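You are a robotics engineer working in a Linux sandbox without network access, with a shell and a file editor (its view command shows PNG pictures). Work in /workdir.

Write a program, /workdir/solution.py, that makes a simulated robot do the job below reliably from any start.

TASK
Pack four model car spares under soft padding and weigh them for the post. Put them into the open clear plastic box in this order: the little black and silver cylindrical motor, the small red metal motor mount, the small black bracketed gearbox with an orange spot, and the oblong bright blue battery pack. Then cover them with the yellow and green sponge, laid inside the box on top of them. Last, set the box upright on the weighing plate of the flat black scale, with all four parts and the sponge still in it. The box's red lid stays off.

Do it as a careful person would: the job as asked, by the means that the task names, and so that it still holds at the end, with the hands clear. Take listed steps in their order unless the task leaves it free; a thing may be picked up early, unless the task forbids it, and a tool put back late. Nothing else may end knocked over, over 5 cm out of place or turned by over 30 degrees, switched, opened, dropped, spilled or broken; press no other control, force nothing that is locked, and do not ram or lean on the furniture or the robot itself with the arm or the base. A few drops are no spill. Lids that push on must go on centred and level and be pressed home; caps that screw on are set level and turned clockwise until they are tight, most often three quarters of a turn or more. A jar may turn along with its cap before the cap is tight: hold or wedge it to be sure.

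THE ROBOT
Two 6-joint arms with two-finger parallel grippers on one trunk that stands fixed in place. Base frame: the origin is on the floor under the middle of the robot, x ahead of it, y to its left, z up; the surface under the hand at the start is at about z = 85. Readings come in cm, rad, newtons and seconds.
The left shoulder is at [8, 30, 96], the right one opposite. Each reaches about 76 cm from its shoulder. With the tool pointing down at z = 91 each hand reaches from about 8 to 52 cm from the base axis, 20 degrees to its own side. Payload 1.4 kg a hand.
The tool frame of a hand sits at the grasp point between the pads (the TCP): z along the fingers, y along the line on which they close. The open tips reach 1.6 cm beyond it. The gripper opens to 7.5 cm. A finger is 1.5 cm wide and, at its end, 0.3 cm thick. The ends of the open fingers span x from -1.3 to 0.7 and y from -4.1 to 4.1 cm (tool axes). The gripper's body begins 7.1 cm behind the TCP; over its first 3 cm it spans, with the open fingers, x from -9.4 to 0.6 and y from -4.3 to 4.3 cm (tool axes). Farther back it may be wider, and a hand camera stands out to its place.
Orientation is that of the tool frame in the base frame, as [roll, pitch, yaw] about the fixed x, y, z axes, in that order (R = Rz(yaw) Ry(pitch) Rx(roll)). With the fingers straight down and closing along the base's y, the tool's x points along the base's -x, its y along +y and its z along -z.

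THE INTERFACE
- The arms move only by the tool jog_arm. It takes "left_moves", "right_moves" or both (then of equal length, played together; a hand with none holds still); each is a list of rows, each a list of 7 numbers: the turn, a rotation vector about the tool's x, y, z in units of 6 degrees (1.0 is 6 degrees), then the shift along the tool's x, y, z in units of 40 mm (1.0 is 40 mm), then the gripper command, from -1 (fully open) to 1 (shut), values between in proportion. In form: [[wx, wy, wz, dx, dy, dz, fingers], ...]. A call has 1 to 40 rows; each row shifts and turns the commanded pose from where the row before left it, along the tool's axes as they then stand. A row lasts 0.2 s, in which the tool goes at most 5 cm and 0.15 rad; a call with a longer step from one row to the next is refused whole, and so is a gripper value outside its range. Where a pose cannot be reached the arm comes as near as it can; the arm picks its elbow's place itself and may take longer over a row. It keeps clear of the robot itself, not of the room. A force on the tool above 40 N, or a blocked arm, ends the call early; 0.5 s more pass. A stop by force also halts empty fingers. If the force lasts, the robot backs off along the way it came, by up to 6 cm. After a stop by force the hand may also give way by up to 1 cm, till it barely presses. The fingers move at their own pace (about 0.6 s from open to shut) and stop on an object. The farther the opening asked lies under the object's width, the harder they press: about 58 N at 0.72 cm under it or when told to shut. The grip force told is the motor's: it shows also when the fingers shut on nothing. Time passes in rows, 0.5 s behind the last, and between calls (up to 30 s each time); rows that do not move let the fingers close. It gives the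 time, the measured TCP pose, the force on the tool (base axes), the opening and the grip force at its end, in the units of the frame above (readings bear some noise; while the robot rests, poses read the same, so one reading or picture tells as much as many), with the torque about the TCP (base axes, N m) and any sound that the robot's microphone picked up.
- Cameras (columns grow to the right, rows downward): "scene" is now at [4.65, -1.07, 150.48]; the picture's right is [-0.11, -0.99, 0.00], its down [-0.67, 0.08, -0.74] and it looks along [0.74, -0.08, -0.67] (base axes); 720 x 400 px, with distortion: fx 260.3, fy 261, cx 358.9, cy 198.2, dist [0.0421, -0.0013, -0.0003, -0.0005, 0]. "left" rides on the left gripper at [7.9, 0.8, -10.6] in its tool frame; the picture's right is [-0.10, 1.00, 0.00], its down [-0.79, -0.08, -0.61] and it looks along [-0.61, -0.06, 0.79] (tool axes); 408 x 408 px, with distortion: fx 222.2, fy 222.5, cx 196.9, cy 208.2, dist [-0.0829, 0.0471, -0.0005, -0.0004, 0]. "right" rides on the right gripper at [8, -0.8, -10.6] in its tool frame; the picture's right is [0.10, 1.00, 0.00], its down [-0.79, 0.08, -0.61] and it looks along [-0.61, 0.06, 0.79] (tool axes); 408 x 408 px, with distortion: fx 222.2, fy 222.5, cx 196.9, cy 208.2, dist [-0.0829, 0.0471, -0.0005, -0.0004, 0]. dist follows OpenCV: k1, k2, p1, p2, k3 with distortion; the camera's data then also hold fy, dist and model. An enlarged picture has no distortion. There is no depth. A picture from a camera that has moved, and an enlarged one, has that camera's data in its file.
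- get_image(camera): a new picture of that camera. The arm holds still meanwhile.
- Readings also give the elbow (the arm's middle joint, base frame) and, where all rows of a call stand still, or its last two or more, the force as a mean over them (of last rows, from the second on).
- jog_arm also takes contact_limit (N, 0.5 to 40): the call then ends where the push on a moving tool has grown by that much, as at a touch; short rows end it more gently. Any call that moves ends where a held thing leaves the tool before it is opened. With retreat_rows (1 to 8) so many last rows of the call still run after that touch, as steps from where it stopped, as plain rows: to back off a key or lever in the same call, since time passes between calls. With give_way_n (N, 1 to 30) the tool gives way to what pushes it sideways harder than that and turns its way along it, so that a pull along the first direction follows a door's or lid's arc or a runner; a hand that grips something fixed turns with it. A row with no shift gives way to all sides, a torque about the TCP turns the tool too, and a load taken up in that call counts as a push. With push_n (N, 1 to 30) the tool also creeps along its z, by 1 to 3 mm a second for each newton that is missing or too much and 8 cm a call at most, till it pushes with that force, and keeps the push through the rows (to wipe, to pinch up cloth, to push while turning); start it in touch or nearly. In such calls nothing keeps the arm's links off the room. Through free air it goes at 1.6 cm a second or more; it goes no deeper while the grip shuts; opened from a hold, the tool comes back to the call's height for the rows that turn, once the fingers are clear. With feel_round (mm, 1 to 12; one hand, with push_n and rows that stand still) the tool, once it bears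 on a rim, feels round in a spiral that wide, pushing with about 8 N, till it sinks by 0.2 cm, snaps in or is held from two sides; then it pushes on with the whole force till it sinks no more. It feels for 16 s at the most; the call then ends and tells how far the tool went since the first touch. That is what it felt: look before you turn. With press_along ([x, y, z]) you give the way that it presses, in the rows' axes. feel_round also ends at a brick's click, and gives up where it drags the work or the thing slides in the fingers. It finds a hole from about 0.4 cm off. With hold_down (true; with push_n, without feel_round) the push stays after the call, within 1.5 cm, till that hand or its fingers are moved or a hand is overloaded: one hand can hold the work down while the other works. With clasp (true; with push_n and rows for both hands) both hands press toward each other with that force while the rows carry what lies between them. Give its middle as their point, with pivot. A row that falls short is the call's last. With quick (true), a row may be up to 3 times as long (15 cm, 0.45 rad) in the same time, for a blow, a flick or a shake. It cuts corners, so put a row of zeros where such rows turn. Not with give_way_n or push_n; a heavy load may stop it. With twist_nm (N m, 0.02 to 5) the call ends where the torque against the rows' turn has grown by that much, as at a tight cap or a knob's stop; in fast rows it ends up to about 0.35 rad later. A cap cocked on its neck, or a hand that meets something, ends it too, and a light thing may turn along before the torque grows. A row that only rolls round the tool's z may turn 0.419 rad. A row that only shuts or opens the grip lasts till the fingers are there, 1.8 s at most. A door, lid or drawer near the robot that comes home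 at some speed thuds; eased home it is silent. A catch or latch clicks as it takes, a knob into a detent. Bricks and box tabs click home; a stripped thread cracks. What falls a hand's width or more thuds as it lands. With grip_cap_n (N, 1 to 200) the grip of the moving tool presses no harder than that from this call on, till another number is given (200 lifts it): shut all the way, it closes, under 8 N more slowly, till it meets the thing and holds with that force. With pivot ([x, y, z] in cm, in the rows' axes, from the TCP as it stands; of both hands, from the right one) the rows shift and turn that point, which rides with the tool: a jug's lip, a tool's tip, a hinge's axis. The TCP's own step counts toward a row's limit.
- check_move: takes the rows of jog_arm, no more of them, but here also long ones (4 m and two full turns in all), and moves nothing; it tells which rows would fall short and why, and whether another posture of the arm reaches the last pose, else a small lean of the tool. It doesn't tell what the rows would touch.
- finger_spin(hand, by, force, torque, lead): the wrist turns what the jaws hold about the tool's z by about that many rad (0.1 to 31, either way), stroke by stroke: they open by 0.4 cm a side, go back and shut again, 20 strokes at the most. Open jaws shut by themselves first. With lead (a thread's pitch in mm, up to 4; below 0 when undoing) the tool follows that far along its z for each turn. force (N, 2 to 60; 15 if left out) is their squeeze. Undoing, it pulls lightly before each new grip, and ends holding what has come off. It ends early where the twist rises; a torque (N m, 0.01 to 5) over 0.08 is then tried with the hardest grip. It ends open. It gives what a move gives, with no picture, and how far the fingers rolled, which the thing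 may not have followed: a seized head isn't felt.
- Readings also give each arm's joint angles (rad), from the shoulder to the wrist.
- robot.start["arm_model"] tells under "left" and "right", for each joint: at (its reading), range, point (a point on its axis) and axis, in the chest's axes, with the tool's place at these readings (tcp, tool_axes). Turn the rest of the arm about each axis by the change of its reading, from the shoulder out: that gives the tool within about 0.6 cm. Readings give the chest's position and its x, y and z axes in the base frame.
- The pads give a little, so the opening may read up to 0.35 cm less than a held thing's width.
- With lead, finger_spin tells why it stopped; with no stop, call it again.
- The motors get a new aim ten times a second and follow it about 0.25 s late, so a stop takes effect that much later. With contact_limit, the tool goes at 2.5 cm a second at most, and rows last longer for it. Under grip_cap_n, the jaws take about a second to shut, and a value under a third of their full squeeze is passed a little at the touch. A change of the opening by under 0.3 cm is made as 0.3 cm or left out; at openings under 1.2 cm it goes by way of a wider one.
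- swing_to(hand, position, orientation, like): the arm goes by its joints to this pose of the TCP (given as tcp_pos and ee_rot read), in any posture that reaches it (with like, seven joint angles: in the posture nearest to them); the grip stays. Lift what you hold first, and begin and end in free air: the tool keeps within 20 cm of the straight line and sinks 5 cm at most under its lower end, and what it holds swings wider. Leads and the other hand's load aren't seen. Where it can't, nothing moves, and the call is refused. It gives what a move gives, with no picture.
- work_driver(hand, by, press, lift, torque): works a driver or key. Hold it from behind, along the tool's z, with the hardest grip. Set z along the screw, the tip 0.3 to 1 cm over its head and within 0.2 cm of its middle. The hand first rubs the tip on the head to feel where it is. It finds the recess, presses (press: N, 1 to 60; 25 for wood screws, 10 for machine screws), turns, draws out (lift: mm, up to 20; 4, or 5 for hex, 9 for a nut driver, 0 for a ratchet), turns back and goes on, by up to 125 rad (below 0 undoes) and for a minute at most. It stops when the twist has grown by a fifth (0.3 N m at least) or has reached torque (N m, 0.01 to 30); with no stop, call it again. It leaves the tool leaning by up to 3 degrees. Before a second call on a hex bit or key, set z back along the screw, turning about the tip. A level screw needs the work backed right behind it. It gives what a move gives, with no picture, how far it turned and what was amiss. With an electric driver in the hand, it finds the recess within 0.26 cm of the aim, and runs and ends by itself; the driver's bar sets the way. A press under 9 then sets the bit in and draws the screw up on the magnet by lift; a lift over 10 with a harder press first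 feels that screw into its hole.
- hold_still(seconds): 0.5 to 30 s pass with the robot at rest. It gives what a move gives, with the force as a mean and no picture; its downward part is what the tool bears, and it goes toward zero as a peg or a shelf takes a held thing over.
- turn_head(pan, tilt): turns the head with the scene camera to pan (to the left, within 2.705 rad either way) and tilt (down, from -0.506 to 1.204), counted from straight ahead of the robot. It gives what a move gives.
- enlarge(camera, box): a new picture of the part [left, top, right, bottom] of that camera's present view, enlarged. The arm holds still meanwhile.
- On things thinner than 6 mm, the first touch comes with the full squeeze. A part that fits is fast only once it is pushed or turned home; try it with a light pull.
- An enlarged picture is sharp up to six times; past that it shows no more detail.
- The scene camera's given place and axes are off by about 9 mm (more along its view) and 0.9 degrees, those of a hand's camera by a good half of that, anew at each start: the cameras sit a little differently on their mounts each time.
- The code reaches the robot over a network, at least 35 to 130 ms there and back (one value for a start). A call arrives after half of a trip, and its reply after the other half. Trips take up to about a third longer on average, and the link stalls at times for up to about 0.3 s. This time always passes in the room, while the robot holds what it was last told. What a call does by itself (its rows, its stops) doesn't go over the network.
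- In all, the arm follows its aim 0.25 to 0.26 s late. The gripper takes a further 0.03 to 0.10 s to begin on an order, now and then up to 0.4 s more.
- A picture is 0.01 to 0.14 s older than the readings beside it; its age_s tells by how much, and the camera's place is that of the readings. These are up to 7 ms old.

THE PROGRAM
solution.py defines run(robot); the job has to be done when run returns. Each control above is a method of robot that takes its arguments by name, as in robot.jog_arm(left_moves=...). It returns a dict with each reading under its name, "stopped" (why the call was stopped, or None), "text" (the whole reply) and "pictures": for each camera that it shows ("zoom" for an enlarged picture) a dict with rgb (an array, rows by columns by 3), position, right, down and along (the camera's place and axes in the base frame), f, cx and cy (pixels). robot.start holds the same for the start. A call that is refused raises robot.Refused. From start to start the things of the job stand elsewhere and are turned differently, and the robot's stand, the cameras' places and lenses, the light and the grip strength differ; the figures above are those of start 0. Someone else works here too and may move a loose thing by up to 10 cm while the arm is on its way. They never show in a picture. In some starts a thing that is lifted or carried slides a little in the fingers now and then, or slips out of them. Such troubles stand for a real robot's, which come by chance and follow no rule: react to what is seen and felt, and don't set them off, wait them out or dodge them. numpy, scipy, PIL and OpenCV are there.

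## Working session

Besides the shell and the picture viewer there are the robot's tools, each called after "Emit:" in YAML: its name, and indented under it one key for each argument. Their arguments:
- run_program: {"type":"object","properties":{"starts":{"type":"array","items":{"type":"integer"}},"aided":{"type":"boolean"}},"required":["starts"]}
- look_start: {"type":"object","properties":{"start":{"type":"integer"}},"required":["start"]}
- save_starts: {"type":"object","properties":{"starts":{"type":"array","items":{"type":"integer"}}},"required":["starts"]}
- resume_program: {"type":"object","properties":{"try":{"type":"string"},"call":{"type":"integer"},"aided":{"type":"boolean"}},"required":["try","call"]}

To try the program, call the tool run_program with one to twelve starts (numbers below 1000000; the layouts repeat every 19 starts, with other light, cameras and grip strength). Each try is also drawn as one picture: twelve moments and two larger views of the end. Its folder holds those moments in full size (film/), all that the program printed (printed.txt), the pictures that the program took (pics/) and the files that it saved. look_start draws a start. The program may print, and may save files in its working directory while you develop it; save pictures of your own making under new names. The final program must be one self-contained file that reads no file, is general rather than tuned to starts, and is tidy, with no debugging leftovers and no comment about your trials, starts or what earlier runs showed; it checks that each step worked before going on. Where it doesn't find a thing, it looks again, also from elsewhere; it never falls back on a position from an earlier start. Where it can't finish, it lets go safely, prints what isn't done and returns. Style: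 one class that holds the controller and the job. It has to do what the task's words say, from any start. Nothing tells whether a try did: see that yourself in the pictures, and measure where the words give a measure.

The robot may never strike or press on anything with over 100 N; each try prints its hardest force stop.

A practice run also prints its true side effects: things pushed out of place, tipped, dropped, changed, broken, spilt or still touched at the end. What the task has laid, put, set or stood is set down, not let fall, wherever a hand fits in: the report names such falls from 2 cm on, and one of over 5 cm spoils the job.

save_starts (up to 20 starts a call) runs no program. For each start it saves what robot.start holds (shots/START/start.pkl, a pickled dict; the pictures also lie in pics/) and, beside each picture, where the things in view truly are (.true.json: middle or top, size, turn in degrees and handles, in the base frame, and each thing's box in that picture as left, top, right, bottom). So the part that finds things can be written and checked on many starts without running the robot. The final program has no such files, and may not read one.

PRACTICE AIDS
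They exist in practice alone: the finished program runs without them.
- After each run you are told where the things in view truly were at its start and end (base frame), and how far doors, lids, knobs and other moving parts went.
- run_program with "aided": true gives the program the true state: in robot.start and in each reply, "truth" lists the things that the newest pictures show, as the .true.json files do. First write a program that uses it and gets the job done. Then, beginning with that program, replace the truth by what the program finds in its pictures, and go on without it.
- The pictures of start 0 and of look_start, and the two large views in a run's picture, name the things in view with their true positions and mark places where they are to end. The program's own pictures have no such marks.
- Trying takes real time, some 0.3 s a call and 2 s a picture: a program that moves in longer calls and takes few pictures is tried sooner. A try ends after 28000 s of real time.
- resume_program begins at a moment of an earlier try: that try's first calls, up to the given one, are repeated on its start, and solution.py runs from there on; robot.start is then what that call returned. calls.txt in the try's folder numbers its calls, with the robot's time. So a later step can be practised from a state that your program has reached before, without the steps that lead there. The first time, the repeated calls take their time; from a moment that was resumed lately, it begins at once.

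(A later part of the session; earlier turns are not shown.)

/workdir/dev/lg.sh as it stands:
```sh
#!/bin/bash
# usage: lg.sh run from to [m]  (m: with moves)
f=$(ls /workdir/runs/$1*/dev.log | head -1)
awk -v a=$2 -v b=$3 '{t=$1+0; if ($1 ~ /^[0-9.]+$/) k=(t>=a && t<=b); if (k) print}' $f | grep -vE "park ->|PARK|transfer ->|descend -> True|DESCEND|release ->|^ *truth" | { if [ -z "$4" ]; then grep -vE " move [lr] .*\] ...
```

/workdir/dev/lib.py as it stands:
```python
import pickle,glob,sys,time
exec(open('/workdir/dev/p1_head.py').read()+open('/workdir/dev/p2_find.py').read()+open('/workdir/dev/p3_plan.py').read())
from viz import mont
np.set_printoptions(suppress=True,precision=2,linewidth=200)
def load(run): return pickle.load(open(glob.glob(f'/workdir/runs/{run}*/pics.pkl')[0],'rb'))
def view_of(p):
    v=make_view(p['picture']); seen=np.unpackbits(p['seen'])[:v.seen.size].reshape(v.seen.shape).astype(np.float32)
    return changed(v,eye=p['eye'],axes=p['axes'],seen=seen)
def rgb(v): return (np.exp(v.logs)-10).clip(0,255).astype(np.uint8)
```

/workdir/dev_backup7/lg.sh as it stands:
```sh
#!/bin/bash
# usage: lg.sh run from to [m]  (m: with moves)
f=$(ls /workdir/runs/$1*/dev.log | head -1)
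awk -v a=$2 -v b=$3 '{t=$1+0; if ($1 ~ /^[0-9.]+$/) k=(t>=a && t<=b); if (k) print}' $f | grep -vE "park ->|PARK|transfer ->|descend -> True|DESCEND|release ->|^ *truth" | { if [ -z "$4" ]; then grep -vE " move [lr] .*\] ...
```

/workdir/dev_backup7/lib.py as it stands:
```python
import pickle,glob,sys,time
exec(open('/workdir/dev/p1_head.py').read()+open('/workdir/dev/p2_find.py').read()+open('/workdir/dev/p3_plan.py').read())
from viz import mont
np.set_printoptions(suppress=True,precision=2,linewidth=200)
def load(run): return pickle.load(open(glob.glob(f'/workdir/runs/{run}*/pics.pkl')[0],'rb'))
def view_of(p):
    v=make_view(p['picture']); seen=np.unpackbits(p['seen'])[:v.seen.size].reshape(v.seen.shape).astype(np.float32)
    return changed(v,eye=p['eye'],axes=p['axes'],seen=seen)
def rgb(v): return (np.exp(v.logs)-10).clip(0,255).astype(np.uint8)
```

Emit:
run_program:
  starts: [280,276,266,267,268,269,270,271,272,273]
  aided: true

```text
start 280: the program ran to its end; ended at 655 s after 319 calls; force stops 0; side effects: none; picture: runs/025_start280/film.png
truly, at the start (base frame, cm): brushless motor middle [43.3, 12.7, 85.8], turned 22.0 degrees; food box middle [54.7, -9.1, 88.0], turned -53.0 degrees; motor mount middle [53.9, 22.7, 85.5], turned -35.0 degrees; small bracketed gearbox middle [47.1, 8.3, 85.6], turned 28.0 degrees; small battery pack middle [47.7, 16.3, 85.5], turned -166.0 degrees; sponge middle [76.7, -24.9, 86.6]; scale pan top [66.6, 3.0, 86.8], turned 135.0 degrees; pickup body shell middle [69.6, 35.0, 88.8], turned -45.0 degrees; scale middle [67.9, 4.2, 85.9], turned 135.0 degrees
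truly, at the end (base frame, cm): brushless motor middle [69.2, 5.1, 88.0], turned -15.0 degrees; food box middle [66.8, 2.5, 89.8], turned -97.0 degrees; sponge middle [66.4, 1.5, 90.0]; scale pan top [66.6, 3.0, 86.8], turned 135.0 degrees
truly, parts that move: scale tare button slides from 0 (shut) to 2 (open) mm: -0 at the start, -0 to -0 on the way, -0 at the end; throttle stick turns from 0 (shut) to 25 (open) degrees: 0 at the start, 0 to 0 on the way, 0 at the end; radio power switch slides from 0 (shut) to 10 (open) mm: 0 at the start, 0 to 0 on the way, 0 at the end; steering stick turns from 0 (shut) to 25 (open) degrees: -0 at the start, -0 to -0 on the way, -0 at the end; front right wheel turns from 0 (shut) to 360 (open) degrees: -0 at the start, -0 to -0 on the way, -0 at the end; steering tie rod turns from 0 (shut) to 30 (open) degrees: -0 at the start, -0 to -0 on the way, -0 at the end; left steering knuckle turns from 0 (shut) to 28 (open) degrees: 0 at the start, 0 to 0 on the way, 0 at the end; battery strap turns from 0 (shut) to 180 (open) degrees: 180 at the start, 180 to 180 on the way, 180 at the end

start 276: the program ran to its end; ended at 514 s after 255 calls; force stops 0; side effects: none; picture: runs/025_start276/film.png
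truly, at the start (base frame, cm): brushless motor middle [39.8, 10.4, 85.8], turned 44.0 degrees; food box middle [51.7, -6.3, 88.0], turned -48.0 degrees; motor mount middle [59.8, 17.5, 85.5], turned 120.0 degrees; small bracketed gearbox middle [50.7, 7.8, 85.6], turned -45.0 degrees; small battery pack middle [51.6, 23.2, 85.5], turned 117.0 degrees; sponge middle [74.7, -18.0, 86.6]; scale pan top [66.6, 3.0, 86.8], turned 135.0 degrees; pickup body shell middle [69.6, 35.0, 88.8], turned -45.0 degrees; scale middle [67.9, 4.2, 85.9], turned 135.0 degrees
truly, at the end (base frame, cm): brushless motor middle [63.7, 3.1, 88.0], turned 126.0 degrees; food box middle [66.6, 3.1, 89.8], turned 18.0 degrees; motor mount middle [67.0, 5.1, 87.7], turned 128.0 degrees; small battery pack middle [70.6, 5.3, 87.7], turned -148.0 degrees; sponge middle [67.6, 3.4, 90.1]
truly, parts that move: scale tare button slides from 0 (shut) to 2 (open) mm: -0 at the start, -0 to -0 on the way, -0 at the end; throttle stick turns from 0 (shut) to 25 (open) degrees: 0 at the start, 0 to 0 on the way, 0 at the end; radio power switch slides from 0 (shut) to 10 (open) mm: 0 at the start, 0 to 0 on the way, 0 at the end; steering stick turns from 0 (shut) to 25 (open) degrees: -0 at the start, -0 to -0 on the way, -0 at the end; front right wheel turns from 0 (shut) to 360 (open) degrees: -0 at the start, -0 to -0 on the way, -0 at the end

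start 266: the program ran to its end; ended at 339 s after 202 calls; force stops 0; side effects: none; picture: runs/025_start266/film.png
truly, at the start (base frame, cm): brushless motor middle [39.8, 16.2, 85.8], turned 22.0 degrees; food box middle [45.0, 0.0, 88.0], turned -90.0 degrees; motor mount middle [50.1, 17.5, 85.5], turned -106.0 degrees; small bracketed gearbox middle [66.3, 19.0, 85.6], turned -36.0 degrees; small battery pack middle [61.4, 25.8, 85.5], turned -133.0 degrees; sponge middle [49.2, -14.7, 86.6]; scale pan top [59.2, 0.0, 86.8], turned 90.0 degrees; scale middle [61.0, 0.0, 85.9], turned 90.0 degrees; scale tare button middle [69.6, 5.5, 86.9], slid to -0.0 (shut 0.0, open 0.2); front right wheel middle [73.1, -53.0, 96.6], turned to -0.0 degrees (shut 0.0, open 360.0); light kit lead middle [74.3, -53.5, 85.9], turned -90.0 degrees
truly, at the end (base frame, cm): food box middle [59.2, -0.4, 89.8], turned -90.0 degrees; small bracketed gearbox middle [58.5, -0.8, 87.8], turned 11.0 degrees; small battery pack middle [59.2, -4.5, 87.7], turned 176.0 degrees; sponge middle [59.4, -0.8, 90.1]; scale pan top [59.2, 0.0, 86.8], turned 90.0 degrees
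truly, parts that move: scale tare button slides from 0 (shut) to 2 (open) mm: -0 at the start, -0 to -0 on the way, -0 at the end; front right wheel turns from 0 (shut) to 360 (open) degrees: -0 at the start, -0 to -0 on the way, -0 at the end; throttle stick turns from 0 (shut) to 25 (open) degrees: 0 at the start, 0 to 0 on the way, 0 at the end; radio power switch slides from 0 (shut) to 10 (open) mm: 0 at the start, 0 to 0 on the way, 0 at the end; steering stick turns from 0 (shut) to 25 (open) degrees: -0 at the start, -0 to -0 on the way, -0 at the end; battery strap turns from 0 (shut) to 180 (open) degrees: 180 at the start, 180 to 180 on the way, 180 at the end; front left wheel turns from 0 (shut) to 360 (open) degrees: -0 at the start, -0 to -0 on the way, -0 at the end; rear right wheel turns from 0 (shut) to 360 (open) degrees: -0 at the start, -0 to -0 on the way, -0 at the end

start 267: the program ran to its end; ended at 360 s after 212 calls; force stops 0; side effects: none; picture: runs/025_start267/film.png
truly, at the start (base frame, cm): brushless motor middle [49.7, 31.8, 85.8], turned 88.0 degrees; food box middle [51.8, 6.4, 88.0], turned -89.0 degrees; motor mount middle [68.2, 17.6, 85.5], turned 68.0 degrees; small bracketed gearbox middle [62.7, 18.4, 85.6], turned -153.0 degrees; small battery pack middle [58.1, 31.3, 85.5], turned -63.0 degrees; sponge middle [59.7, -24.6, 86.6]; scale pan top [69.2, 5.0, 86.8], turned 90.0 degrees
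truly, at the end (base frame, cm): brushless motor middle [70.0, 8.1, 88.0], turned 99.0 degrees; food box middle [69.3, 4.7, 89.8], turned -93.0 degrees; small bracketed gearbox middle [68.0, 5.1, 87.8], turned -96.0 degrees; small battery pack middle [69.2, 1.3, 87.7], turned -9.0 degrees; sponge middle [69.2, 4.0, 90.1]
truly, parts that move: scale tare button slides from 0 (shut) to 2 (open) mm: -0 at the start, -0 to -0 on the way, -0 at the end; front right wheel turns from 0 (shut) to 360 (open) degrees: -0 at the start, -0 to -0 on the way, -0 at the end; front left wheel turns from 0 (shut) to 360 (open) degrees: -0 at the start, -0 to -0 on the way, -0 at the end; battery strap turns from 0 (shut) to 180 (open) degrees: 180 at the start, 180 to 180 on the way, 180 at the end; rear right wheel turns from 0 (shut) to 360 (open) degrees: -0 at the start, -0 to -0 on the way, -0 at the end; steering tie rod turns from 0 (shut) to 30 (open) degrees: -0 at the start, -0 to -0 on the way, -0 at the end; radio power switch slides from 0 (shut) to 10 (open) mm: 0 at the start, 0 to 0 on the way, 0 at the end; steering stick turns from 0 (shut) to 25 (open) degrees: -0 at the start, -0 to -0 on the way, -0 at the end

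start 268: the program ran to its end; ended at 357 s after 208 calls; force stops 0; side effects: none; picture: runs/025_start268/film.png
truly, at the start (base frame, cm): brushless motor middle [43.1, 16.8, 85.8], turned 4.0 degrees; food box middle [45.0, -5.0, 88.0], turned -90.0 degrees; motor mount middle [55.8, 19.7, 85.5], turned -108.0 degrees; small bracketed gearbox middle [60.4, 9.4, 85.6], turned 109.0 degrees; small battery pack middle [45.0, 9.3, 85.5], turned 174.0 degrees; sponge middle [50.8, -23.1, 86.6]; scale pan top [59.2, -5.0, 86.8], turned 90.0 degrees; scale middle [61.0, -5.0, 85.9], turned 90.0 degrees; scale tare button middle [69.6, 0.5, 86.9], slid to -0.0 (shut 0.0, open 0.2); front right wheel middle [73.1, -58.0, 96.6], turned to -0.0 degrees (shut 0.0, open 360.0)
truly, at the end (base frame, cm): brushless motor middle [59.6, -1.5, 88.0], turned 97.0 degrees; food box middle [59.4, -4.9, 89.8], turned -90.0 degrees; motor mount middle [60.9, -4.8, 87.7], turned -92.0 degrees; small bracketed gearbox middle [58.4, -4.8, 87.8], turned 88.0 degrees; small battery pack middle [59.3, -8.5, 87.7], turned 175.0 degrees; sponge middle [59.3, -5.1, 90.1]; scale pan top [59.2, -5.0, 86.8], turned 90.0 degrees
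truly, parts that move: scale tare button slides from 0 (shut) to 2 (open) mm: -0 at the start, -0 to -0 on the way, -0 at the end; front right wheel turns from 0 (shut) to 360 (open) degrees: -0 at the start, -0 to -0 on the way, -0 at the end; battery strap turns from 0 (shut) to 180 (open) degrees: 180 at the start, 180 to 180 on the way, 180 at the end; radio power switch slides from 0 (shut) to 10 (open) mm: 0 at the start, 0 to 0 on the way, 0 at the end; front left wheel turns from 0 (shut) to 360 (open) degrees: -0 at the start, -0 to -0 on the way, -0 at the end; steering stick turns from 0 (shut) to 25 (open) degrees: -0 at the start, -0 to -0 on the way, -0 at the end; steering tie rod turns from 0 (shut) to 30 (open) degrees: -0 at the start, -0 to -0 on the way, -0 at the end; steering servo arm turns from 0 (shut) to 30 (open) degrees: 0 at the start, 0 to 0 on the way, 0 at the end

start 269: the program ran to its end; ended at 382 s after 211 calls; force stops 0; side effects: none; picture: runs/025_start269/film.png
truly, at the start (base frame, cm): brushless motor middle [43.4, 23.5, 85.8], turned 148.0 degrees; food box middle [45.0, -5.0, 88.0], turned -90.0 degrees; motor mount middle [39.1, 6.9, 85.5], turned -172.0 degrees; small bracketed gearbox middle [60.9, 10.2, 85.6], turned -84.0 degrees; small battery pack middle [48.4, 21.4, 85.5], turned 104.0 degrees; sponge middle [50.9, -34.9, 86.6]; scale pan top [59.2, -5.0, 86.8], turned 90.0 degrees; scale middle [61.0, -5.0, 85.9], turned 90.0 degrees; scale tare button middle [69.6, 0.5, 86.9], slid to -0.0 (shut 0.0, open 0.2); front right wheel middle [73.1, -58.0, 96.6], turned to -0.0 degrees (shut 0.0, open 360.0); light kit lead middle [74.3, -58.5, 85.9], turned -90.0 degrees
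truly, at the end (base frame, cm): brushless motor middle [60.2, -1.4, 88.0], turned 99.0 degrees; food box middle [59.5, -4.6, 89.8], turned -89.0 degrees; motor mount middle [61.7, -4.5, 87.7], turned -91.0 degrees; small bracketed gearbox middle [58.7, -5.2, 87.8], turned -91.0 degrees; small battery pack middle [59.7, -8.6, 87.7], turned 154.0 degrees; sponge middle [59.6, -5.5, 90.1]; scale pan top [59.2, -5.0, 86.8], turned 90.0 degrees
truly, parts that move: scale tare button slides from 0 (shut) to 2 (open) mm: -0 at the start, -0 to -0 on the way, -0 at the end; front right wheel turns from 0 (shut) to 360 (open) degrees: -0 at the start, -0 to -0 on the way, -0 at the end; throttle stick turns from 0 (shut) to 25 (open) degrees: 0 at the start, 0 to 0 on the way, 0 at the end; radio power switch slides from 0 (shut) to 10 (open) mm: 0 at the start, 0 to 0 on the way, 0 at the end; front left wheel turns from 0 (shut) to 360 (open) degrees: -0 at the start, -0 to -0 on the way, -0 at the end; battery strap turns from 0 (shut) to 180 (open) degrees: 180 at the start, 180 to 180 on the way, 180 at the end; steering stick turns from 0 (shut) to 25 (open) degrees: -0 at the start, -0 to -0 on the way, -0 at the end

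start 270: the program ran to its end; ended at 339 s after 195 calls; force stops 0; side effects: none; picture: runs/025_start270/film.png
truly, at the start (base frame, cm): brushless motor middle [41.2, 23.1, 85.8], turned 7.0 degrees; food box middle [45.0, -5.0, 88.0], turned -90.0 degrees; motor mount middle [41.7, 18.1, 85.5], turned 112.0 degrees; small bracketed gearbox middle [59.1, 14.6, 85.6], turned 146.0 degrees; small battery pack middle [61.0, 22.6, 85.5], turned 150.0 degrees; sponge middle [62.7, -24.0, 86.6]; scale pan top [59.2, -5.0, 86.8], turned 90.0 degrees; scale middle [61.0, -5.0, 85.9], turned 90.0 degrees; scale tare button middle [69.6, 0.5, 86.9], slid to -0.0 (shut 0.0, open 0.2); front right wheel middle [73.1, -58.0, 96.6], turned to -0.0 degrees (shut 0.0, open 360.0); light kit lead middle [74.3, -58.5, 85.9], turned -90.0 degrees
truly, at the end (base frame, cm): brushless motor middle [59.9, -1.3, 88.0], turned 99.0 degrees; food box middle [59.5, -4.8, 89.8], turned -89.0 degrees; motor mount middle [61.4, -4.8, 87.7], turned 91.0 degrees; small bracketed gearbox middle [58.4, -4.8, 87.8], turned -178.0 degrees; small battery pack middle [59.8, -8.1, 87.7], turned 156.0 degrees; sponge middle [59.6, -5.0, 90.1]; scale pan top [59.2, -5.0, 86.8], turned 90.0 degrees
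truly, parts that move: scale tare button slides from 0 (shut) to 2 (open) mm: -0 at the start, -0 to -0 on the way, -0 at the end; front right wheel turns from 0 (shut) to 360 (open) degrees: -0 at the start, -0 to -0 on the way, -0 at the end; throttle stick turns from 0 (shut) to 25 (open) degrees: 0 at the start, 0 to 0 on the way, 0 at the end; radio power switch slides from 0 (shut) to 10 (open) mm: 0 at the start, 0 to 0 on the way, 0 at the end; steering stick turns from 0 (shut) to 25 (open) degrees: -0 at the start, -0 to -0 on the way, -0 at the end; battery strap turns from 0 (shut) to 180 (open) degrees: 180 at the start, 180 to 180 on the way, 180 at the end; steering tie rod turns from 0 (shut) to 30 (open) degrees: -0 at the start, -0 to -0 on the way, -0 at the end; steering servo arm turns from 0 (shut) to 30 (open) degrees: 0 at the start, 0 to 0 on the way, 0 at the end

start 271: the program ran to its end; ended at 385 s after 219 calls; force stops 0; side effects: none; picture: runs/025_start271/film.png
truly, at the start (base frame, cm): brushless motor middle [40.2, 18.0, 85.8], turned 135.0 degrees; food box middle [45.0, -5.0, 88.0], turned -90.0 degrees; motor mount middle [49.1, 12.8, 85.5], turned -2.0 degrees; small bracketed gearbox middle [64.9, 19.0, 85.6], turned -3.0 degrees; small battery pack middle [46.2, 8.0, 85.5], turned -156.0 degrees; sponge middle [52.8, -29.3, 86.6]; scale pan top [59.2, -5.0, 86.8], turned 90.0 degrees; scale middle [61.0, -5.0, 85.9], turned 90.0 degrees; scale tare button middle [69.6, 0.5, 86.9], slid to -0.0 (shut 0.0, open 0.2); front right wheel middle [73.1, -58.0, 96.6], turned to -0.0 degrees (shut 0.0, open 360.0)
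truly, at the end (base frame, cm): brushless motor middle [60.8, 0.7, 88.0], turned 81.0 degrees; food box middle [59.3, -4.6, 89.8], turned -89.0 degrees; motor mount middle [61.7, -3.1, 87.7], turned 91.0 degrees; small bracketed gearbox middle [60.1, -4.0, 87.8], turned 34.0 degrees; small battery pack middle [60.6, -7.1, 87.7], turned 165.0 degrees; sponge middle [59.6, -4.1, 90.1]; scale pan top [59.2, -5.0, 86.8], turned 90.0 degrees
truly, parts that move: scale tare button slides from 0 (shut) to 2 (open) mm: -0 at the start, -0 to -0 on the way, -0 at the end; front right wheel turns from 0 (shut) to 360 (open) degrees: -0 at the start, -0 to -0 on the way, -0 at the end; throttle stick turns from 0 (shut) to 25 (open) degrees: 0 at the start, 0 to 0 on the way, 0 at the end; radio power switch slides from 0 (shut) to 10 (open) mm: 0 at the start, 0 to 0 on the way, 0 at the end; front left wheel turns from 0 (shut) to 360 (open) degrees: -0 at the start, -0 to -0 on the way, -0 at the end; battery strap turns from 0 (shut) to 180 (open) degrees: 180 at the start, 180 to 180 on the way, 180 at the end; steering tie rod turns from 0 (shut) to 30 (open) degrees: -0 at the start, -0 to -0 on the way, -0 at the end; steering stick turns from 0 (shut) to 25 (open) degrees: -0 at the start, -0 to -0 on the way, -0 at the end

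start 272: the program ran to its end; ended at 353 s after 207 calls; force stops 0; side effects: none; picture: runs/025_start272/film.png
truly, at the start (base frame, cm): brushless motor middle [46.0, 7.6, 85.8], turned -134.0 degrees; food box middle [45.0, -5.0, 88.0], turned -90.0 degrees; motor mount middle [45.1, 16.7, 85.5], turned 132.0 degrees; small bracketed gearbox middle [56.1, 12.0, 85.6], turned -178.0 degrees; small battery pack middle [57.2, 21.6, 85.5], turned 117.0 degrees; sponge middle [49.4, -30.2, 86.6]; scale pan top [59.2, -5.0, 86.8], turned 90.0 degrees; scale middle [61.0, -5.0, 85.9], turned 90.0 degrees; scale tare button middle [69.6, 0.5, 86.9], slid to -0.0 (shut 0.0, open 0.2); front right wheel middle [73.1, -58.0, 96.6], turned to -0.0 degrees (shut 0.0, open 360.0); light kit lead middle [74.3, -58.5, 85.9], turned -90.0 degrees
truly, at the end (base frame, cm): brushless motor middle [60.5, -0.9, 88.0], turned -81.0 degrees; food box middle [59.7, -4.4, 89.8], turned -90.0 degrees; motor mount middle [61.7, -4.4, 87.7], turned 92.0 degrees; small bracketed gearbox middle [59.5, -4.8, 87.8], turned 176.0 degrees; small battery pack middle [59.7, -8.2, 87.7], turned 158.0 degrees; sponge middle [59.7, -5.2, 90.1]; scale pan top [59.2, -5.0, 86.8], turned 90.0 degrees
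truly, parts that move: scale tare button slides from 0 (shut) to 2 (open) mm: -0 at the start, -0 to -0 on the way, -0 at the end; front right wheel turns from 0 (shut) to 360 (open) degrees: -0 at the start, -0 to -0 on the way, -0 at the end; throttle stick turns from 0 (shut) to 25 (open) degrees: 0 at the start, 0 to 0 on the way, 0 at the end; radio power switch slides from 0 (shut) to 10 (open) mm: 0 at the start, 0 to 0 on the way, 0 at the end; battery strap turns from 0 (shut) to 180 (open) degrees: 180 at the start, 180 to 180 on the way, 180 at the end; front left wheel turns from 0 (shut) to 360 (open) degrees: -0 at the start, -0 to -0 on the way, -0 at the end; rear right wheel turns from 0 (shut) to 360 (open) degrees: -0 at the start, -0 to -0 on the way, -0 at the end; charger mode key slides from 0 (shut) to 1 (open) mm: -0 at the start, -0 to -0 on the way, -0 at the end

start 273: the program ran to its end; ended at 392 s after 222 calls; force stops 0; side effects: none; picture: runs/025_start273/film.png
truly, at the start (base frame, cm): brushless motor middle [39.0, 5.5, 85.8], turned 114.0 degrees; food box middle [42.2, -9.9, 88.0], turned -96.0 degrees; motor mount middle [52.6, 3.0, 85.5], turned 70.0 degrees; small bracketed gearbox middle [62.9, 2.8, 85.6], turned 93.0 degrees; small battery pack middle [43.7, 2.3, 85.5], turned -69.0 degrees; sponge middle [45.3, -25.7, 86.6]; scale pan top [59.2, -10.0, 86.8], turned 90.0 degrees; scale middle [61.0, -10.0, 85.9], turned 90.0 degrees
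truly, at the end (base frame, cm): brushless motor middle [59.9, -6.2, 88.0], turned 89.0 degrees; food box middle [59.4, -9.5, 89.8], turned -90.0 degrees; motor mount middle [61.4, -9.5, 87.7], turned 89.0 degrees; small bracketed gearbox middle [58.8, -9.4, 87.8], turned 91.0 degrees; small battery pack middle [59.5, -13.6, 87.7], turned -15.0 degrees; sponge middle [59.6, -10.4, 90.1]; scale pan top [59.2, -10.0, 86.8], turned 90.0 degrees
truly, parts that move: scale tare button slides from 0 (shut) to 2 (open) mm: -0 at the start, -0 to -0 on the way, -0 at the end; throttle stick turns from 0 (shut) to 25 (open) degrees: 0 at the start, 0 to 0 on the way, 0 at the end; front right wheel turns from 0 (shut) to 360 (open) degrees: -0 at the start, -0 to -0 on the way, -0 at the end; battery strap turns from 0 (shut) to 180 (open) degrees: 180 at the start, 180 to 180 on the way, 180 at the end; front left wheel turns from 0 (shut) to 360 (open) degrees: -0 at the start, -0 to -0 on the way, -0 at the end; radio power switch slides from 0 (shut) to 10 (open) mm: 0 at the start, 0 to 0 on the way, 0 at the end; steering stick turns from 0 (shut) to 25 (open) degrees: -0 at the start, -0 to -0 on the way, -0 at the end
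```

```bash
cd /workdir/dev; python3 sumry.py 025; python3 t25.py 025; cat t25.py
```

```text
025_start266 338.1 gea:fp0@178 bat:fp0@241 w4.12 spo:reg0@266 spo:reg0@266 (0.50,0.40 y-4 s0.93) (0.51,0.29 y-6 s0.89) 
025_start267 358.7 gea:fp0@191 bat:fp0@250 w4.65 (0.81,0.16 y-6 s0.94) box:descF@344 (0.69,0.13 y-8 s0.96) 
025_start268 355.7 gea:fp0@201 bat:fp0@252 w4.52 (0.40,0.40 y2 s0.91) (0.41,0.59 y4 s0.87) 
025_start269 380.7 gea:PICKFAIL@165 w4.96 spo:reg0@303 spo:reg0@303 (1.00,0.60 y0 s0.89) (0.90,0.39 y-4 s0.89) 
025_start270 337.6 w4.21 spo:reg0@260 spo:reg0@260 (0.30,0.40 y-2 s0.92) (0.32,0.69 y2 s0.89) 
025_start271 383.5 w4.91 (0.80,0.51 y0 s0.89) box:stop@335 box:PUTNONE@335 (-0.28,0.71 y4 s0.89) 
025_start272 351.7 w4.61 (0.90,0.41 y4 s0.92) (0.90,0.50 y6 s0.91) 
025_start273 391.3 bat:PICKFAIL@228 w4.75 spo:reg0@312 spo:reg0@312 (0.95,0.50 y0 s0.92) (1.22,0.67 y2 s0.90) 
025_start276 512.9 spo:drag@284 spo:fetch@319 w0.67 w4.38 (1.29,-0.16 y0 s0.89) box:descF@498 (1.30,-0.22 y2 s0.91) 
025_start280 653.6 mot:fetch@47 mot:stop@100 mot:PICKFAIL@104 mot:fetch@111 gea:moved@344 gea:moved@359 spo:drag@443 spo:fetch@476 spo:reg0@503 spo:reg0@503 spo:reg0@506 spo:reg0@506 w0.65 spo:descF@527 spo:reg0@548 w4.60 (1.20,-0.08 y0 s0.95) box:descF@638 (1.03,-0.17 y-2 s0.96) 
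from lib import *
N={'motor': 'brushless motor', 'mount': 'motor mount', 'gearbox': 'small bracketed gearbox', 'battery': 'small battery pack','sponge':'sponge'}
for d in sorted(glob.glob('/workdir/runs/%s*/pics.pkl'%sys.argv[1])):
    run=d.split('/')[3]; P=load(run)
    Z=[p for p in P if p['step']=='sponge' and p['tag']=='zoom36']
    B=[p for p in P if p['step']=='battery' and p['tag']=='zoom36']
    if not Z or not B or 'food box' not in Z[0]['truth']: continue
    o=run
    for p,names in ((B[-1],PARTS),(Z[0],['sponge'])):
        t=p['truth']; b=t['food box']; yaw=p['things']['box'].yaw; yaw+=wrap(rad(b['yaw'])-yaw,np.pi/2); box=Record(at=np.r_[b['centre'][:2],85],yaw=yaw)
        for n in names:
            l=to_local(box,np.array(t[N[n]]['centre'])); o+=' %s(%5.2f %5.2f %.2f)'%(n[:3],*l)
    print(o)Traceback (most recent call last):
  File "/workdir/dev/t25.py", line 10, in <module>
    t=p['truth']; b=t['food box']; yaw=p['things']['box'].yaw; yaw+=wrap(rad(b['yaw'])-yaw,np.pi/2); box=Record(at=np.r_[b['centre'][:2],85],yaw=yaw)
                                                                    ~~~~^^^^^^^^^^^^^^^^^^^^^^^^^^^
TypeError: wrap() takes 1 positional argument but 2 were given
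```

```bash
cd /workdir/dev; sed -i 's/wrap(rad(b\[.yaw.\])-yaw,np.pi\/2)/wrap(4*(rad(b["yaw"])-yaw))\/4/' t25.py; python3 t25.py 025; W=210 ./lg.sh 025_start271 300 345 m | grep -vE "register|viewpoint|fit_|find_" | tail -32
```

```text
025_start266 mot(-3.10  0.50 1.20) mou( 0.10  2.10 0.90) gea( 0.40 -0.70 1.00) bat( 4.10  0.10 0.90) spo( 0.40  0.20 3.30)
025_start267 mot(-3.28  0.61 1.20) mou(-0.02  2.40 0.90) gea(-0.24 -1.19 1.00) bat( 3.51  0.18 0.90) spo( 0.80 -0.03 3.30)
025_start268 mot(-3.40  0.30 1.20) mou(-0.10  1.40 0.90) gea(-0.00 -1.00 1.00) bat( 3.70 -0.10 0.90) spo( 0.20 -0.10 3.30)
025_start269 mot(-3.10  0.60 1.20) mou( 0.00  2.20 0.90) gea( 0.70 -0.90 1.00) bat( 4.10  0.10 0.90) spo( 0.90  0.08 3.30)
025_start270 mot(-3.40  0.50 1.20) mou( 0.10  1.90 0.90) gea(-0.00 -1.10 1.00) bat( 3.40  0.30 0.90) spo( 0.20  0.10 3.30)
025_start271 mot(-3.20  0.40 1.20) mou( 0.00  2.30 0.90) gea( 0.30 -0.50 1.00) bat( 3.90  0.10 0.90) spo( 0.80  0.10 3.30)
025_start272 mot(-3.50  0.90 1.20) mou( 0.00  2.10 0.90) gea( 0.40 -0.10 1.00) bat( 3.80 -0.00 0.90) spo( 0.80  0.10 3.30)
025_start273 mot(-3.27  0.46 1.20) mou(-0.01  2.01 0.90) gea(-0.14 -0.62 1.00) bat( 4.12  0.03 0.90) spo( 0.90  0.09 3.30)
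025_start276 mot(-2.82  0.53 1.20) mou( 0.81  1.28 0.90) gea( 0.97 -0.55 1.00) bat( 4.80  0.28 0.90) spo( 1.10 -0.14 3.30)
025_start280 mot(-2.84 -0.13 1.20) mou( 0.86  1.58 0.90) gea(-0.16 -1.76 1.00) bat( 3.68 -0.05 0.90) spo( 1.20 -0.08 3.10)
 319.8 refit box OK
 319.8 inspect -> (45.52,-5.61 y-90 s0.76)
 322.4 move r [43.83 -13.45 96.00 | -3 30 5] err [ 0.04 0.42 -0.4 ] [ 0.7 -0.8 -0.5] w5.10 F [-3. 0. -2.] 
 323.5 move r [43.83 -13.45 94.35 | -3 30 5] err [ 0.03 -0.2 -0.04] [-0.1 -0. -0.3] w3.30 F [-2. 0. -1.] 
 323.5 pic 32 lookr
 323.5 bias [-0.03 -1.09 -0.71] [ 3.44 0.51 -6.27]
 325.0 move r [44.19 -13.40 93.15 | -3 30 5] err [-0.04 0.06 0.75] [-0.1 0.9 0.7] w2.39 F [-3. -0. 0.] 
 325.9 move r [44.19 -13.40 93.15 | -3 30 5] err [0.09 0. 0.1 ] [-0.1 0.3 0.3] w2.39 F [-2. -0. 0.] 
 327.2 move r [44.61 -13.35 91.75 | -3 30 5] err [-0.02 -0.06 -0.01] [-0.1 -0.2 -0.1] w2.39 F [ 0. -0. 3.] 
 328.4 move r [45.03 -13.29 90.35 | -3 30 5] err [-0.04 0.1 -0.04] [-0.1 -0.2 -0.1] w2.39 F [-3. 0. 2.] 
 330.0 fingers 0.0 {'grip_cap_n': 200.0} -> w0.65 grip 58.1 pose [45.03 -13.20 90.21 | -3 30 5] F [-2. 0. 1.] 
 330.0 lift_off -> [43.83 -13.35 94.21 | -3 30 5]
 331.3 move r [45.24 -13.11 92.21 | -4 32 7] err [-0.49 -0.21 -1.51] [ 1. -2.3 -1.6] w0.65 F [ 8. 3. -1.] 
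 332.8 move r [43.83 -13.35 94.21 | -3 30 5] err [-0.21 -0.48 -0.43] [ 0.7 -0.1 -0.9] w0.65 F [ 0. -1. -4.] 
 332.8 pick -> True
 332.8 PUT right
 332.8 AIM_AT_SCALE right
 335.4 move r [58.59 -13.15 93.81 | 357 30 5] err [-4.16 0.47 2.19] [-1.4 2.5 1.8] w0.00 F [1. 1. 0.] stopped in row 8 (right hand): the held thing left the tool; the commanded pose is now the measured one
 335.4 pic 33 zoom60
 335.4 aim_at_scale -> [59.13 -13.08 92.01 | 357 30 5]
 335.4 PUT_ASIDE right [45.03 -13.20 90.21 | -3 30 5]
 335.4 put_aside -> None
 335.4 put -> None
 336.4 move r [54.43 -12.69 97.50 | -4 32 7] err [-0.05 0.03 0.14] [0.1 0.1 0.1] w7.46 F [ 1. 0. -0.] 
 341.9 move r [22.00 -55.00 101.00 | -57 10 0] err [ 0.29 -0.3 -0.12] [-0.1 0.3 -0.2] w7.46 F [ 4. -3. 2.] 
 341.9 pic 34 zoom100
 341.9 survey box:(45.57,-3.75 y-87 s0.72) scale:(61.35,-5.48 y0 s0.98) 
 341.9 IS_PLACED box None
 341.9 is_placed -> False
 341.9 plan_transfer box -> <cost 0.1 [45.49 -11.45 90.35 | -0 30 5] right>
 341.9 PICK box <cost 0.1 [45.49 -11.45 90.35 | -0 30 5] right>
 341.9 INSPECT right box [43.17 -11.87 98.15 | -0 30 5]
```

```bash
cd /workdir/dev; grep -E "truth|bias" ../runs/025_start280/dev.log | awk '{print}' | sed -E 's/bias \[[^]]*\] \[[^]]*\]//; s/ +/ /g; s/sca\(.*//' | tail -22 | cut -c1-220; W=210 ./lg.sh 025_start280 476 580 | grep -vE "register|viewpoint|fit_|find_|pic |bias" | cut -c1-150 | head -60
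```

```text
 244.5 mot(49.60,-0.90,86.20 y49) mou(53.90,22.70,85.50 y-35) gea(47.10,8.30,85.60 y28) bat(47.70,16.30,85.50 y-166) spo(76.70,-24.90,86.60 y0) box(51.80,-2.70,88.00 y-42) 
 266.4 mot(49.60,-0.90,86.20 y49) mou(50.60,-1.00,93.10 y-117) gea(47.10,8.30,85.60 y28) bat(47.70,16.30,85.50 y-166) spo(76.70,-24.90,86.60 y0) box(51.80,-2.70,88.00 y-42) 
 truth mot(49.60,-1.10,86.20 y49) mou(53.20,-2.30,85.90 y-116) gea(47.10,8.30,85.60 y28) bat(47.70,16.30,85.50 y-166) spo(76.70,-24.90,86.60 y0) box(51.80,-2.90,88.00 y-42) 
 325.3 mot(49.60,-1.10,86.20 y49) mou(53.20,-2.30,85.90 y-116) gea(47.10,8.30,85.60 y28) bat(47.70,16.30,85.50 y-166) spo(76.70,-24.90,86.60 y0) box(51.80,-2.90,88.00 y-42) 
 344.9 mot(49.60,-1.10,86.20 y49) mou(53.20,-2.30,85.90 y-116) gea(50.60,-1.10,93.90 y-12) bat(47.70,16.30,85.50 y-166) spo(76.70,-24.90,86.60 y0) box(51.80,-2.90,88.00 y-42) 
 359.3 mot(49.60,-1.10,86.20 y49) mou(53.20,-2.30,85.90 y-116) gea(50.50,-1.20,93.80 y-12) bat(47.70,16.30,85.50 y-166) spo(76.70,-24.90,86.60 y0) box(51.80,-2.90,88.00 y-42) 
 truth mot(49.50,-1.40,86.20 y49) mou(53.10,-2.60,85.90 y-116) gea(50.50,-4.40,86.00 y-13) bat(47.70,16.30,85.50 y-166) spo(76.70,-24.90,86.60 y0) box(51.70,-3.30,88.00 y-42) 
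 398.6 mot(49.50,-1.40,86.20 y49) mou(53.10,-2.60,85.90 y-116) gea(50.50,-4.40,86.00 y-13) bat(47.70,16.30,85.50 y-166) spo(76.70,-24.90,86.60 y0) box(51.70,-3.30,88.00 y-42) 
 419.1 mot(49.50,-1.40,86.20 y49) mou(53.10,-2.60,85.90 y-116) gea(50.50,-4.40,86.00 y-13) bat(46.70,0.80,97.00 y104) spo(76.70,-24.90,86.60 y0) box(51.70,-3.30,88.00 y-42) 
 truth mot(49.50,-1.50,86.20 y48) mou(53.40,-2.70,85.90 y-117) gea(50.40,-4.50,86.00 y-13) bat(54.40,-5.80,85.90 y122) spo(76.70,-24.90,86.60 y0) box(51.70,-3.30,88.00 y-42) 
 453.5 mot(49.50,-1.50,86.20 y48) mou(53.40,-2.70,85.90 y-117) gea(50.40,-4.50,86.00 y-13) bat(54.40,-5.80,85.90 y122) spo(76.70,-24.90,86.60 y0) box(51.70,-3.30,88.00 y-42) 
 truth mot(49.50,-1.50,86.20 y48) mou(53.40,-2.70,85.90 y-117) gea(50.40,-4.50,86.00 y-13) bat(54.40,-5.80,85.90 y122) spo(65.00,-16.20,86.60 y0) box(51.70,-3.30,88.00 y-42) 
 503.6 mot(49.50,-1.50,86.20 y48) mou(53.40,-2.70,85.90 y-117) gea(50.40,-4.50,86.00 y-13) bat(54.40,-5.80,85.90 y122) spo(65.00,-16.20,86.60 y0) box(51.70,-3.30,88.00 y-42) 
 506.2 mot(49.50,-1.50,86.20 y48) mou(53.40,-2.70,85.90 y-117) gea(50.40,-4.50,86.00 y-13) bat(54.40,-5.80,85.90 y122) spo(65.00,-16.20,86.60 y0) box(51.70,-3.30,88.00 y-42) 
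 truth mot(48.60,10.40,86.20 y0) mou(48.60,6.70,85.90 y179) gea(46.70,7.60,86.00 y-67) bat(47.80,3.70,85.90 y81) spo(65.00,-16.20,86.60 y0) box(46.00,7.20,88.00 y-92) 
 548.4 mot(48.60,10.40,86.20 y0) mou(48.60,6.70,85.90 y179) gea(46.70,7.60,86.00 y-67) bat(47.80,3.70,85.90 y81) spo(65.00,-16.20,86.60 y0) box(46.00,7.20,88.00 y-92) 
 550.9 mot(48.60,10.40,86.20 y0) mou(48.60,6.70,85.90 y179) gea(46.70,7.60,86.00 y-67) bat(47.80,3.70,85.90 y81) spo(65.00,-16.20,86.60 y0) box(46.00,7.20,88.00 y-92) 
 569.5 mot(48.60,10.40,86.20 y0) mou(48.60,6.70,85.90 y179) gea(46.70,7.60,86.00 y-67) bat(47.80,3.70,85.90 y81) spo(50.10,-0.20,97.00 y0) box(46.00,7.20,88.00 y-92) 
 truth mot(48.70,10.40,86.20 y1) mou(48.60,6.70,85.90 y180) gea(46.80,7.50,86.00 y-67) bat(47.90,3.60,85.90 y81) spo(45.90,6.00,88.10 y0) box(46.00,7.20,88.00 y-91) 
 616.3 mot(48.70,10.40,86.20 y1) mou(48.60,6.70,85.90 y180) gea(46.80,7.50,86.00 y-67) bat(47.90,3.60,85.90 y81) spo(45.90,6.00,88.10 y0) box(46.00,7.20,88.00 y-91) 
 619.5 mot(48.70,10.40,86.20 y1) mou(48.60,6.70,85.90 y180) gea(46.80,7.50,86.00 y-67) bat(47.90,3.60,85.90 y81) spo(45.90,6.00,88.10 y0) box(46.00,7.20,88.00 y-91) 
 truth mot(69.20,5.10,88.00 y-15) mou(68.50,1.60,87.70 y173) gea(67.20,2.80,87.80 y-86) bat(66.90,-1.20,87.70 y75) spo(66.40,1.50,90.00 y0) box(66.80,2.50,89.80 y-97) 
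 476.2 draw_nearer -> None
 476.2 survey box:(51.93,-3.29 y-42 s0.71) scale:(68.22,4.36 y45 s0.92) sponge:(65.54,-15.95 y68 s0.92) 
 476.2 IS_PLACED sponge None
 476.2 is_placed -> False
 476.2 plan_transfer sponge -> None
 476.2 plan_fetch -> <cost 10.6 [48.90 -6.06 90.31 | 315 35 6] left>
 476.2 FETCH_BOX <cost 10.6 [48.90 -6.06 90.31 | 315 35 6] left>
 476.2 PICK box <cost 10.6 [48.90 -6.06 90.31 | 315 35 6] left>
 476.2 INSPECT left box [46.68 -4.51 98.11 | 315 35 6]
 503.6 refit box OK
 503.6 inspect -> (52.00,-3.14 y-42 s0.71)
 513.4 fingers 0.0 {'grip_cap_n': 200.0} -> w0.65 grip 57.7 pose [48.97 -5.78 89.83 | -45 34 6] F [ 3. -3. 2.] 
 513.4 lift_off -> [47.84 -5.00 93.83 | -45 34 6]
 516.1 pick -> True
 516.1 PUT_ASIDE left [42.03 8.12 89.83 | -95 34 6]
 527.5 descend -> False
 527.5 RELEASE left [42.03 8.12 89.83 | -95 34 6]
 529.1 fingers 2.0 {} -> w1.96 grip 0.2 pose [41.91 8.28 89.12 | -94 34 5] F [0. 1. 2.] 
 534.5 fingers 7.5 {} -> w7.50 grip 0.0 pose [41.55 9.41 94.38 | -95 35 5] F [ 0. -0. -2.] 
 534.5 put_aside -> None
 542.3 fetch_box -> None
 542.3 survey box:(46.21,7.07 y-92 s0.74) scale:(68.09,4.23 y46 s0.93) sponge:(65.53,-15.95 y68 s0.92) 
 542.3 IS_PLACED sponge None
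 542.3 is_placed -> False
 542.3 plan_transfer sponge -> <cost 7.3 [64.43 -18.24 88.03 | 428 50 -6] right>
 542.3 PICK sponge <cost 7.3 [64.43 -18.24 88.03 | 428 50 -6] right>
 542.3 INSPECT right sponge [62.61 -21.34 95.83 | 428 50 -6]
 548.4 refit sponge OK
 548.4 inspect -> (65.53,-16.05 y68 s0.92)
 562.2 fingers 0.0 {'grip_cap_n': 8.0} -> w4.60 grip 5.2 pose [64.49 -18.34 87.75 | 67 50 -6] F [-5. 0. 0.] 
 562.2 lift_off -> [64.49 -16.34 91.75 | 67 50 -6]
 564.6 pick -> True
 564.6 PUT right
 564.6 AIM_AT_BOX right
 569.5 refit box OK
 573.5 aim_at_box -> [46.31 3.68 91.42 | 88 45 -1]
 578.5 RELEASE right [46.31 3.68 91.42 | 88 45 -1]
```

```bash
cd /workdir/dev; W=210 ./lg.sh 025_start280 506 535 m | grep -vE "register|viewpoint|fit_|find_|pic |bias" | cut -c1-170; W=210 ./lg.sh 025_start280 95 106 m | grep -vE "register|viewpoint|fit_|find_|pic |bias" | cut -c1-200
```

```text
 506.2 move l [47.83 -5.12 94.31 | 315 35 6] err [-0.04 -0.11 0.15] [-0. 0.3 -0.2] w3.09 F [ 5. -5. 3.] 
 507.6 move l [48.17 -5.36 93.11 | 315 35 6] err [-0.15 0.03 0.14] [-0.1 -0.3 0.1] w2.41 F [-3. 2. 1.] 
 508.8 move l [48.57 -5.64 91.71 | 315 35 6] err [ 0.04 -0.02 0.1 ] [-0.2 0.1 0.2] w2.41 F [-4. 3. 2.] 
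 510.0 move l [48.97 -5.91 90.31 | 315 35 6] err [ 0. 0.16 -0.35] [ 0.1 -0.4 -0.2] w2.41 F [-1. -1. 1.] 
 510.9 move l [48.97 -5.91 90.31 | 315 35 6] err [ 0.08 -0.01 -0.33] [ 0.3 0. -0.2] w2.41 F [ 6. -6. 2.] 
 511.8 move l [48.97 -5.91 90.31 | 315 35 6] err [-0.11 0.07 -0.45] [ 0.1 -0.4 -0.2] w2.41 F [ 8. -6. 1.] 
 513.4 fingers 0.0 {'grip_cap_n': 200.0} -> w0.65 grip 57.7 pose [48.97 -5.78 89.83 | -45 34 6] F [ 3. -3. 2.] 
 513.4 lift_off -> [47.84 -5.00 93.83 | -45 34 6]
 514.6 move l [49.11 -5.90 91.83 | -45 37 6] err [-0.3 0.28 -1.52] [ 0.1 -2.2 -0.1] w0.62 F [ 2. -2. -3.] 
 516.1 move l [47.84 -5.00 93.83 | -45 34 6] err [-0.03 0.03 -0.28] [-0.1 -0.4 -0. ] w0.62 F [ 0. 0. -4.] 
 516.1 pick -> True
 516.1 PUT_ASIDE left [42.03 8.12 89.83 | -95 34 6]
 521.3 move l [41.90 9.49 93.83 | -95 34 6] err [ 0.14 -0.11 0.43] [0.4 0.7 0.5] w0.68 F [ 4. -1. -1.] 
 523.2 move l [41.98 8.60 91.23 | -95 34 6] err [0.01 0.29 0.93] [-1. 0.7 1.2] w0.68 F [0. 0. 0.] 
 524.1 move l [41.98 8.60 91.23 | -95 34 6] err [-0.14 -0.23 -0.09] [-0.3 -0.1 0.1] w0.68 F [-5. 2. -2.] 
 525.3 move l [42.03 8.12 89.83 | -95 34 6] err [ 0.54 -0.1 0.99] [-1.3 0.3 1.8] w0.66 F [0. 1. 4.] 
 526.5 move l [42.03 8.12 89.83 | -95 34 6] err [ 0.59 -0.16 0.89] [-0.9 0.5 2.1] w0.66 F [-2. 2. 7.] 
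 527.5 move l [42.03 8.12 89.83 | -95 34 6] err [ 0.58 -0.15 0.87] [-1. 0.6 2.3] w0.66 F [ 2. -0. 10.] 
 527.5 descend -> False
 527.5 RELEASE left [42.03 8.12 89.83 | -95 34 6]
 529.1 fingers 2.0 {} -> w1.96 grip 0.2 pose [41.91 8.28 89.12 | -94 34 5] F [0. 1. 2.] 
 530.3 move l [42.15 8.13 91.13 | -96 36 8] err [-0.32 0.14 -1.96] [ 1.8 -1.2 -3.1] w1.96 F [ 4. 0. -1.] 
 531.5 move l [42.07 8.13 91.18 | -96 36 8] err [-0.21 0.05 0.09] [ 0.1 -0.1 -0.4] w1.96 F [ 1. -0. -2.] 
 532.7 move l [41.88 9.66 94.33 | -95 34 6] err [-0.26 -0.26 0.01] [-0.2 0.5 -0.2] w1.96 F [-1. -1. -3.] 
 534.5 fingers 7.5 {} -> w7.50 grip 0.0 pose [41.55 9.41 94.38 | -95 35 5] F [ 0. -0. -2.] 
 534.5 put_aside -> None
 95.7 move r [50.08 -3.25 90.37 | 40 25 -5] err [-0.09 -0.09 -0.3 ] [-0.2 -0.6 0.3] w2.38 F [-7. -3. -2.] 
 97.3 fingers 0.0 {'grip_cap_n': 200.0} -> w0.62 grip 57.9 pose [50.09 -3.47 90.16 | 40 24 -5] F [-3. -2. 1.] 
 97.3 lift_off -> [49.19 -3.94 94.16 | 40 24 -5]
 98.5 move r [50.25 -3.37 92.16 | 40 27 -6] err [-0.26 -0.04 -1.67] [-0.2 -2.2 0.6] w0.62 F [-2. -1. -2.] 
 100.2 move r [49.19 -3.94 94.16 | 40 24 -5] err [-0.05 -0.05 -0.06] [0. 0.2 0.3] w0.00 F [-1. -0. -2.] stopped in row 4 (right hand): the held thing left the tool; the commanded pose is now the measu
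 101.8 fingers 2.4 {} -> w2.41 grip 0.0 pose [49.11 -3.96 94.06 | 40 25 -5] F [-1. -0. -0.] 
 103.0 move r [49.14 -3.94 96.06 | 40 27 -5] err [-0.08 -0.03 -0.61] [-0. -0.8 0.2] w2.41 F [6. 4. 0.] 
 104.0 move r [48.20 -4.45 94.37 | 40 25 -5] err [-0.03 0.01 -0.08] [ 0.2 0. -0. ] w2.41 F [-6. -4. -3.] 
 104.0 pick -> False
 105.5 move r [48.17 -4.44 97.50 | 40 25 -5] err [-0.08 -0.15 0.09] [-0.1 0.5 -0. ] w7.50 F [-1. 0. -1.] 
```

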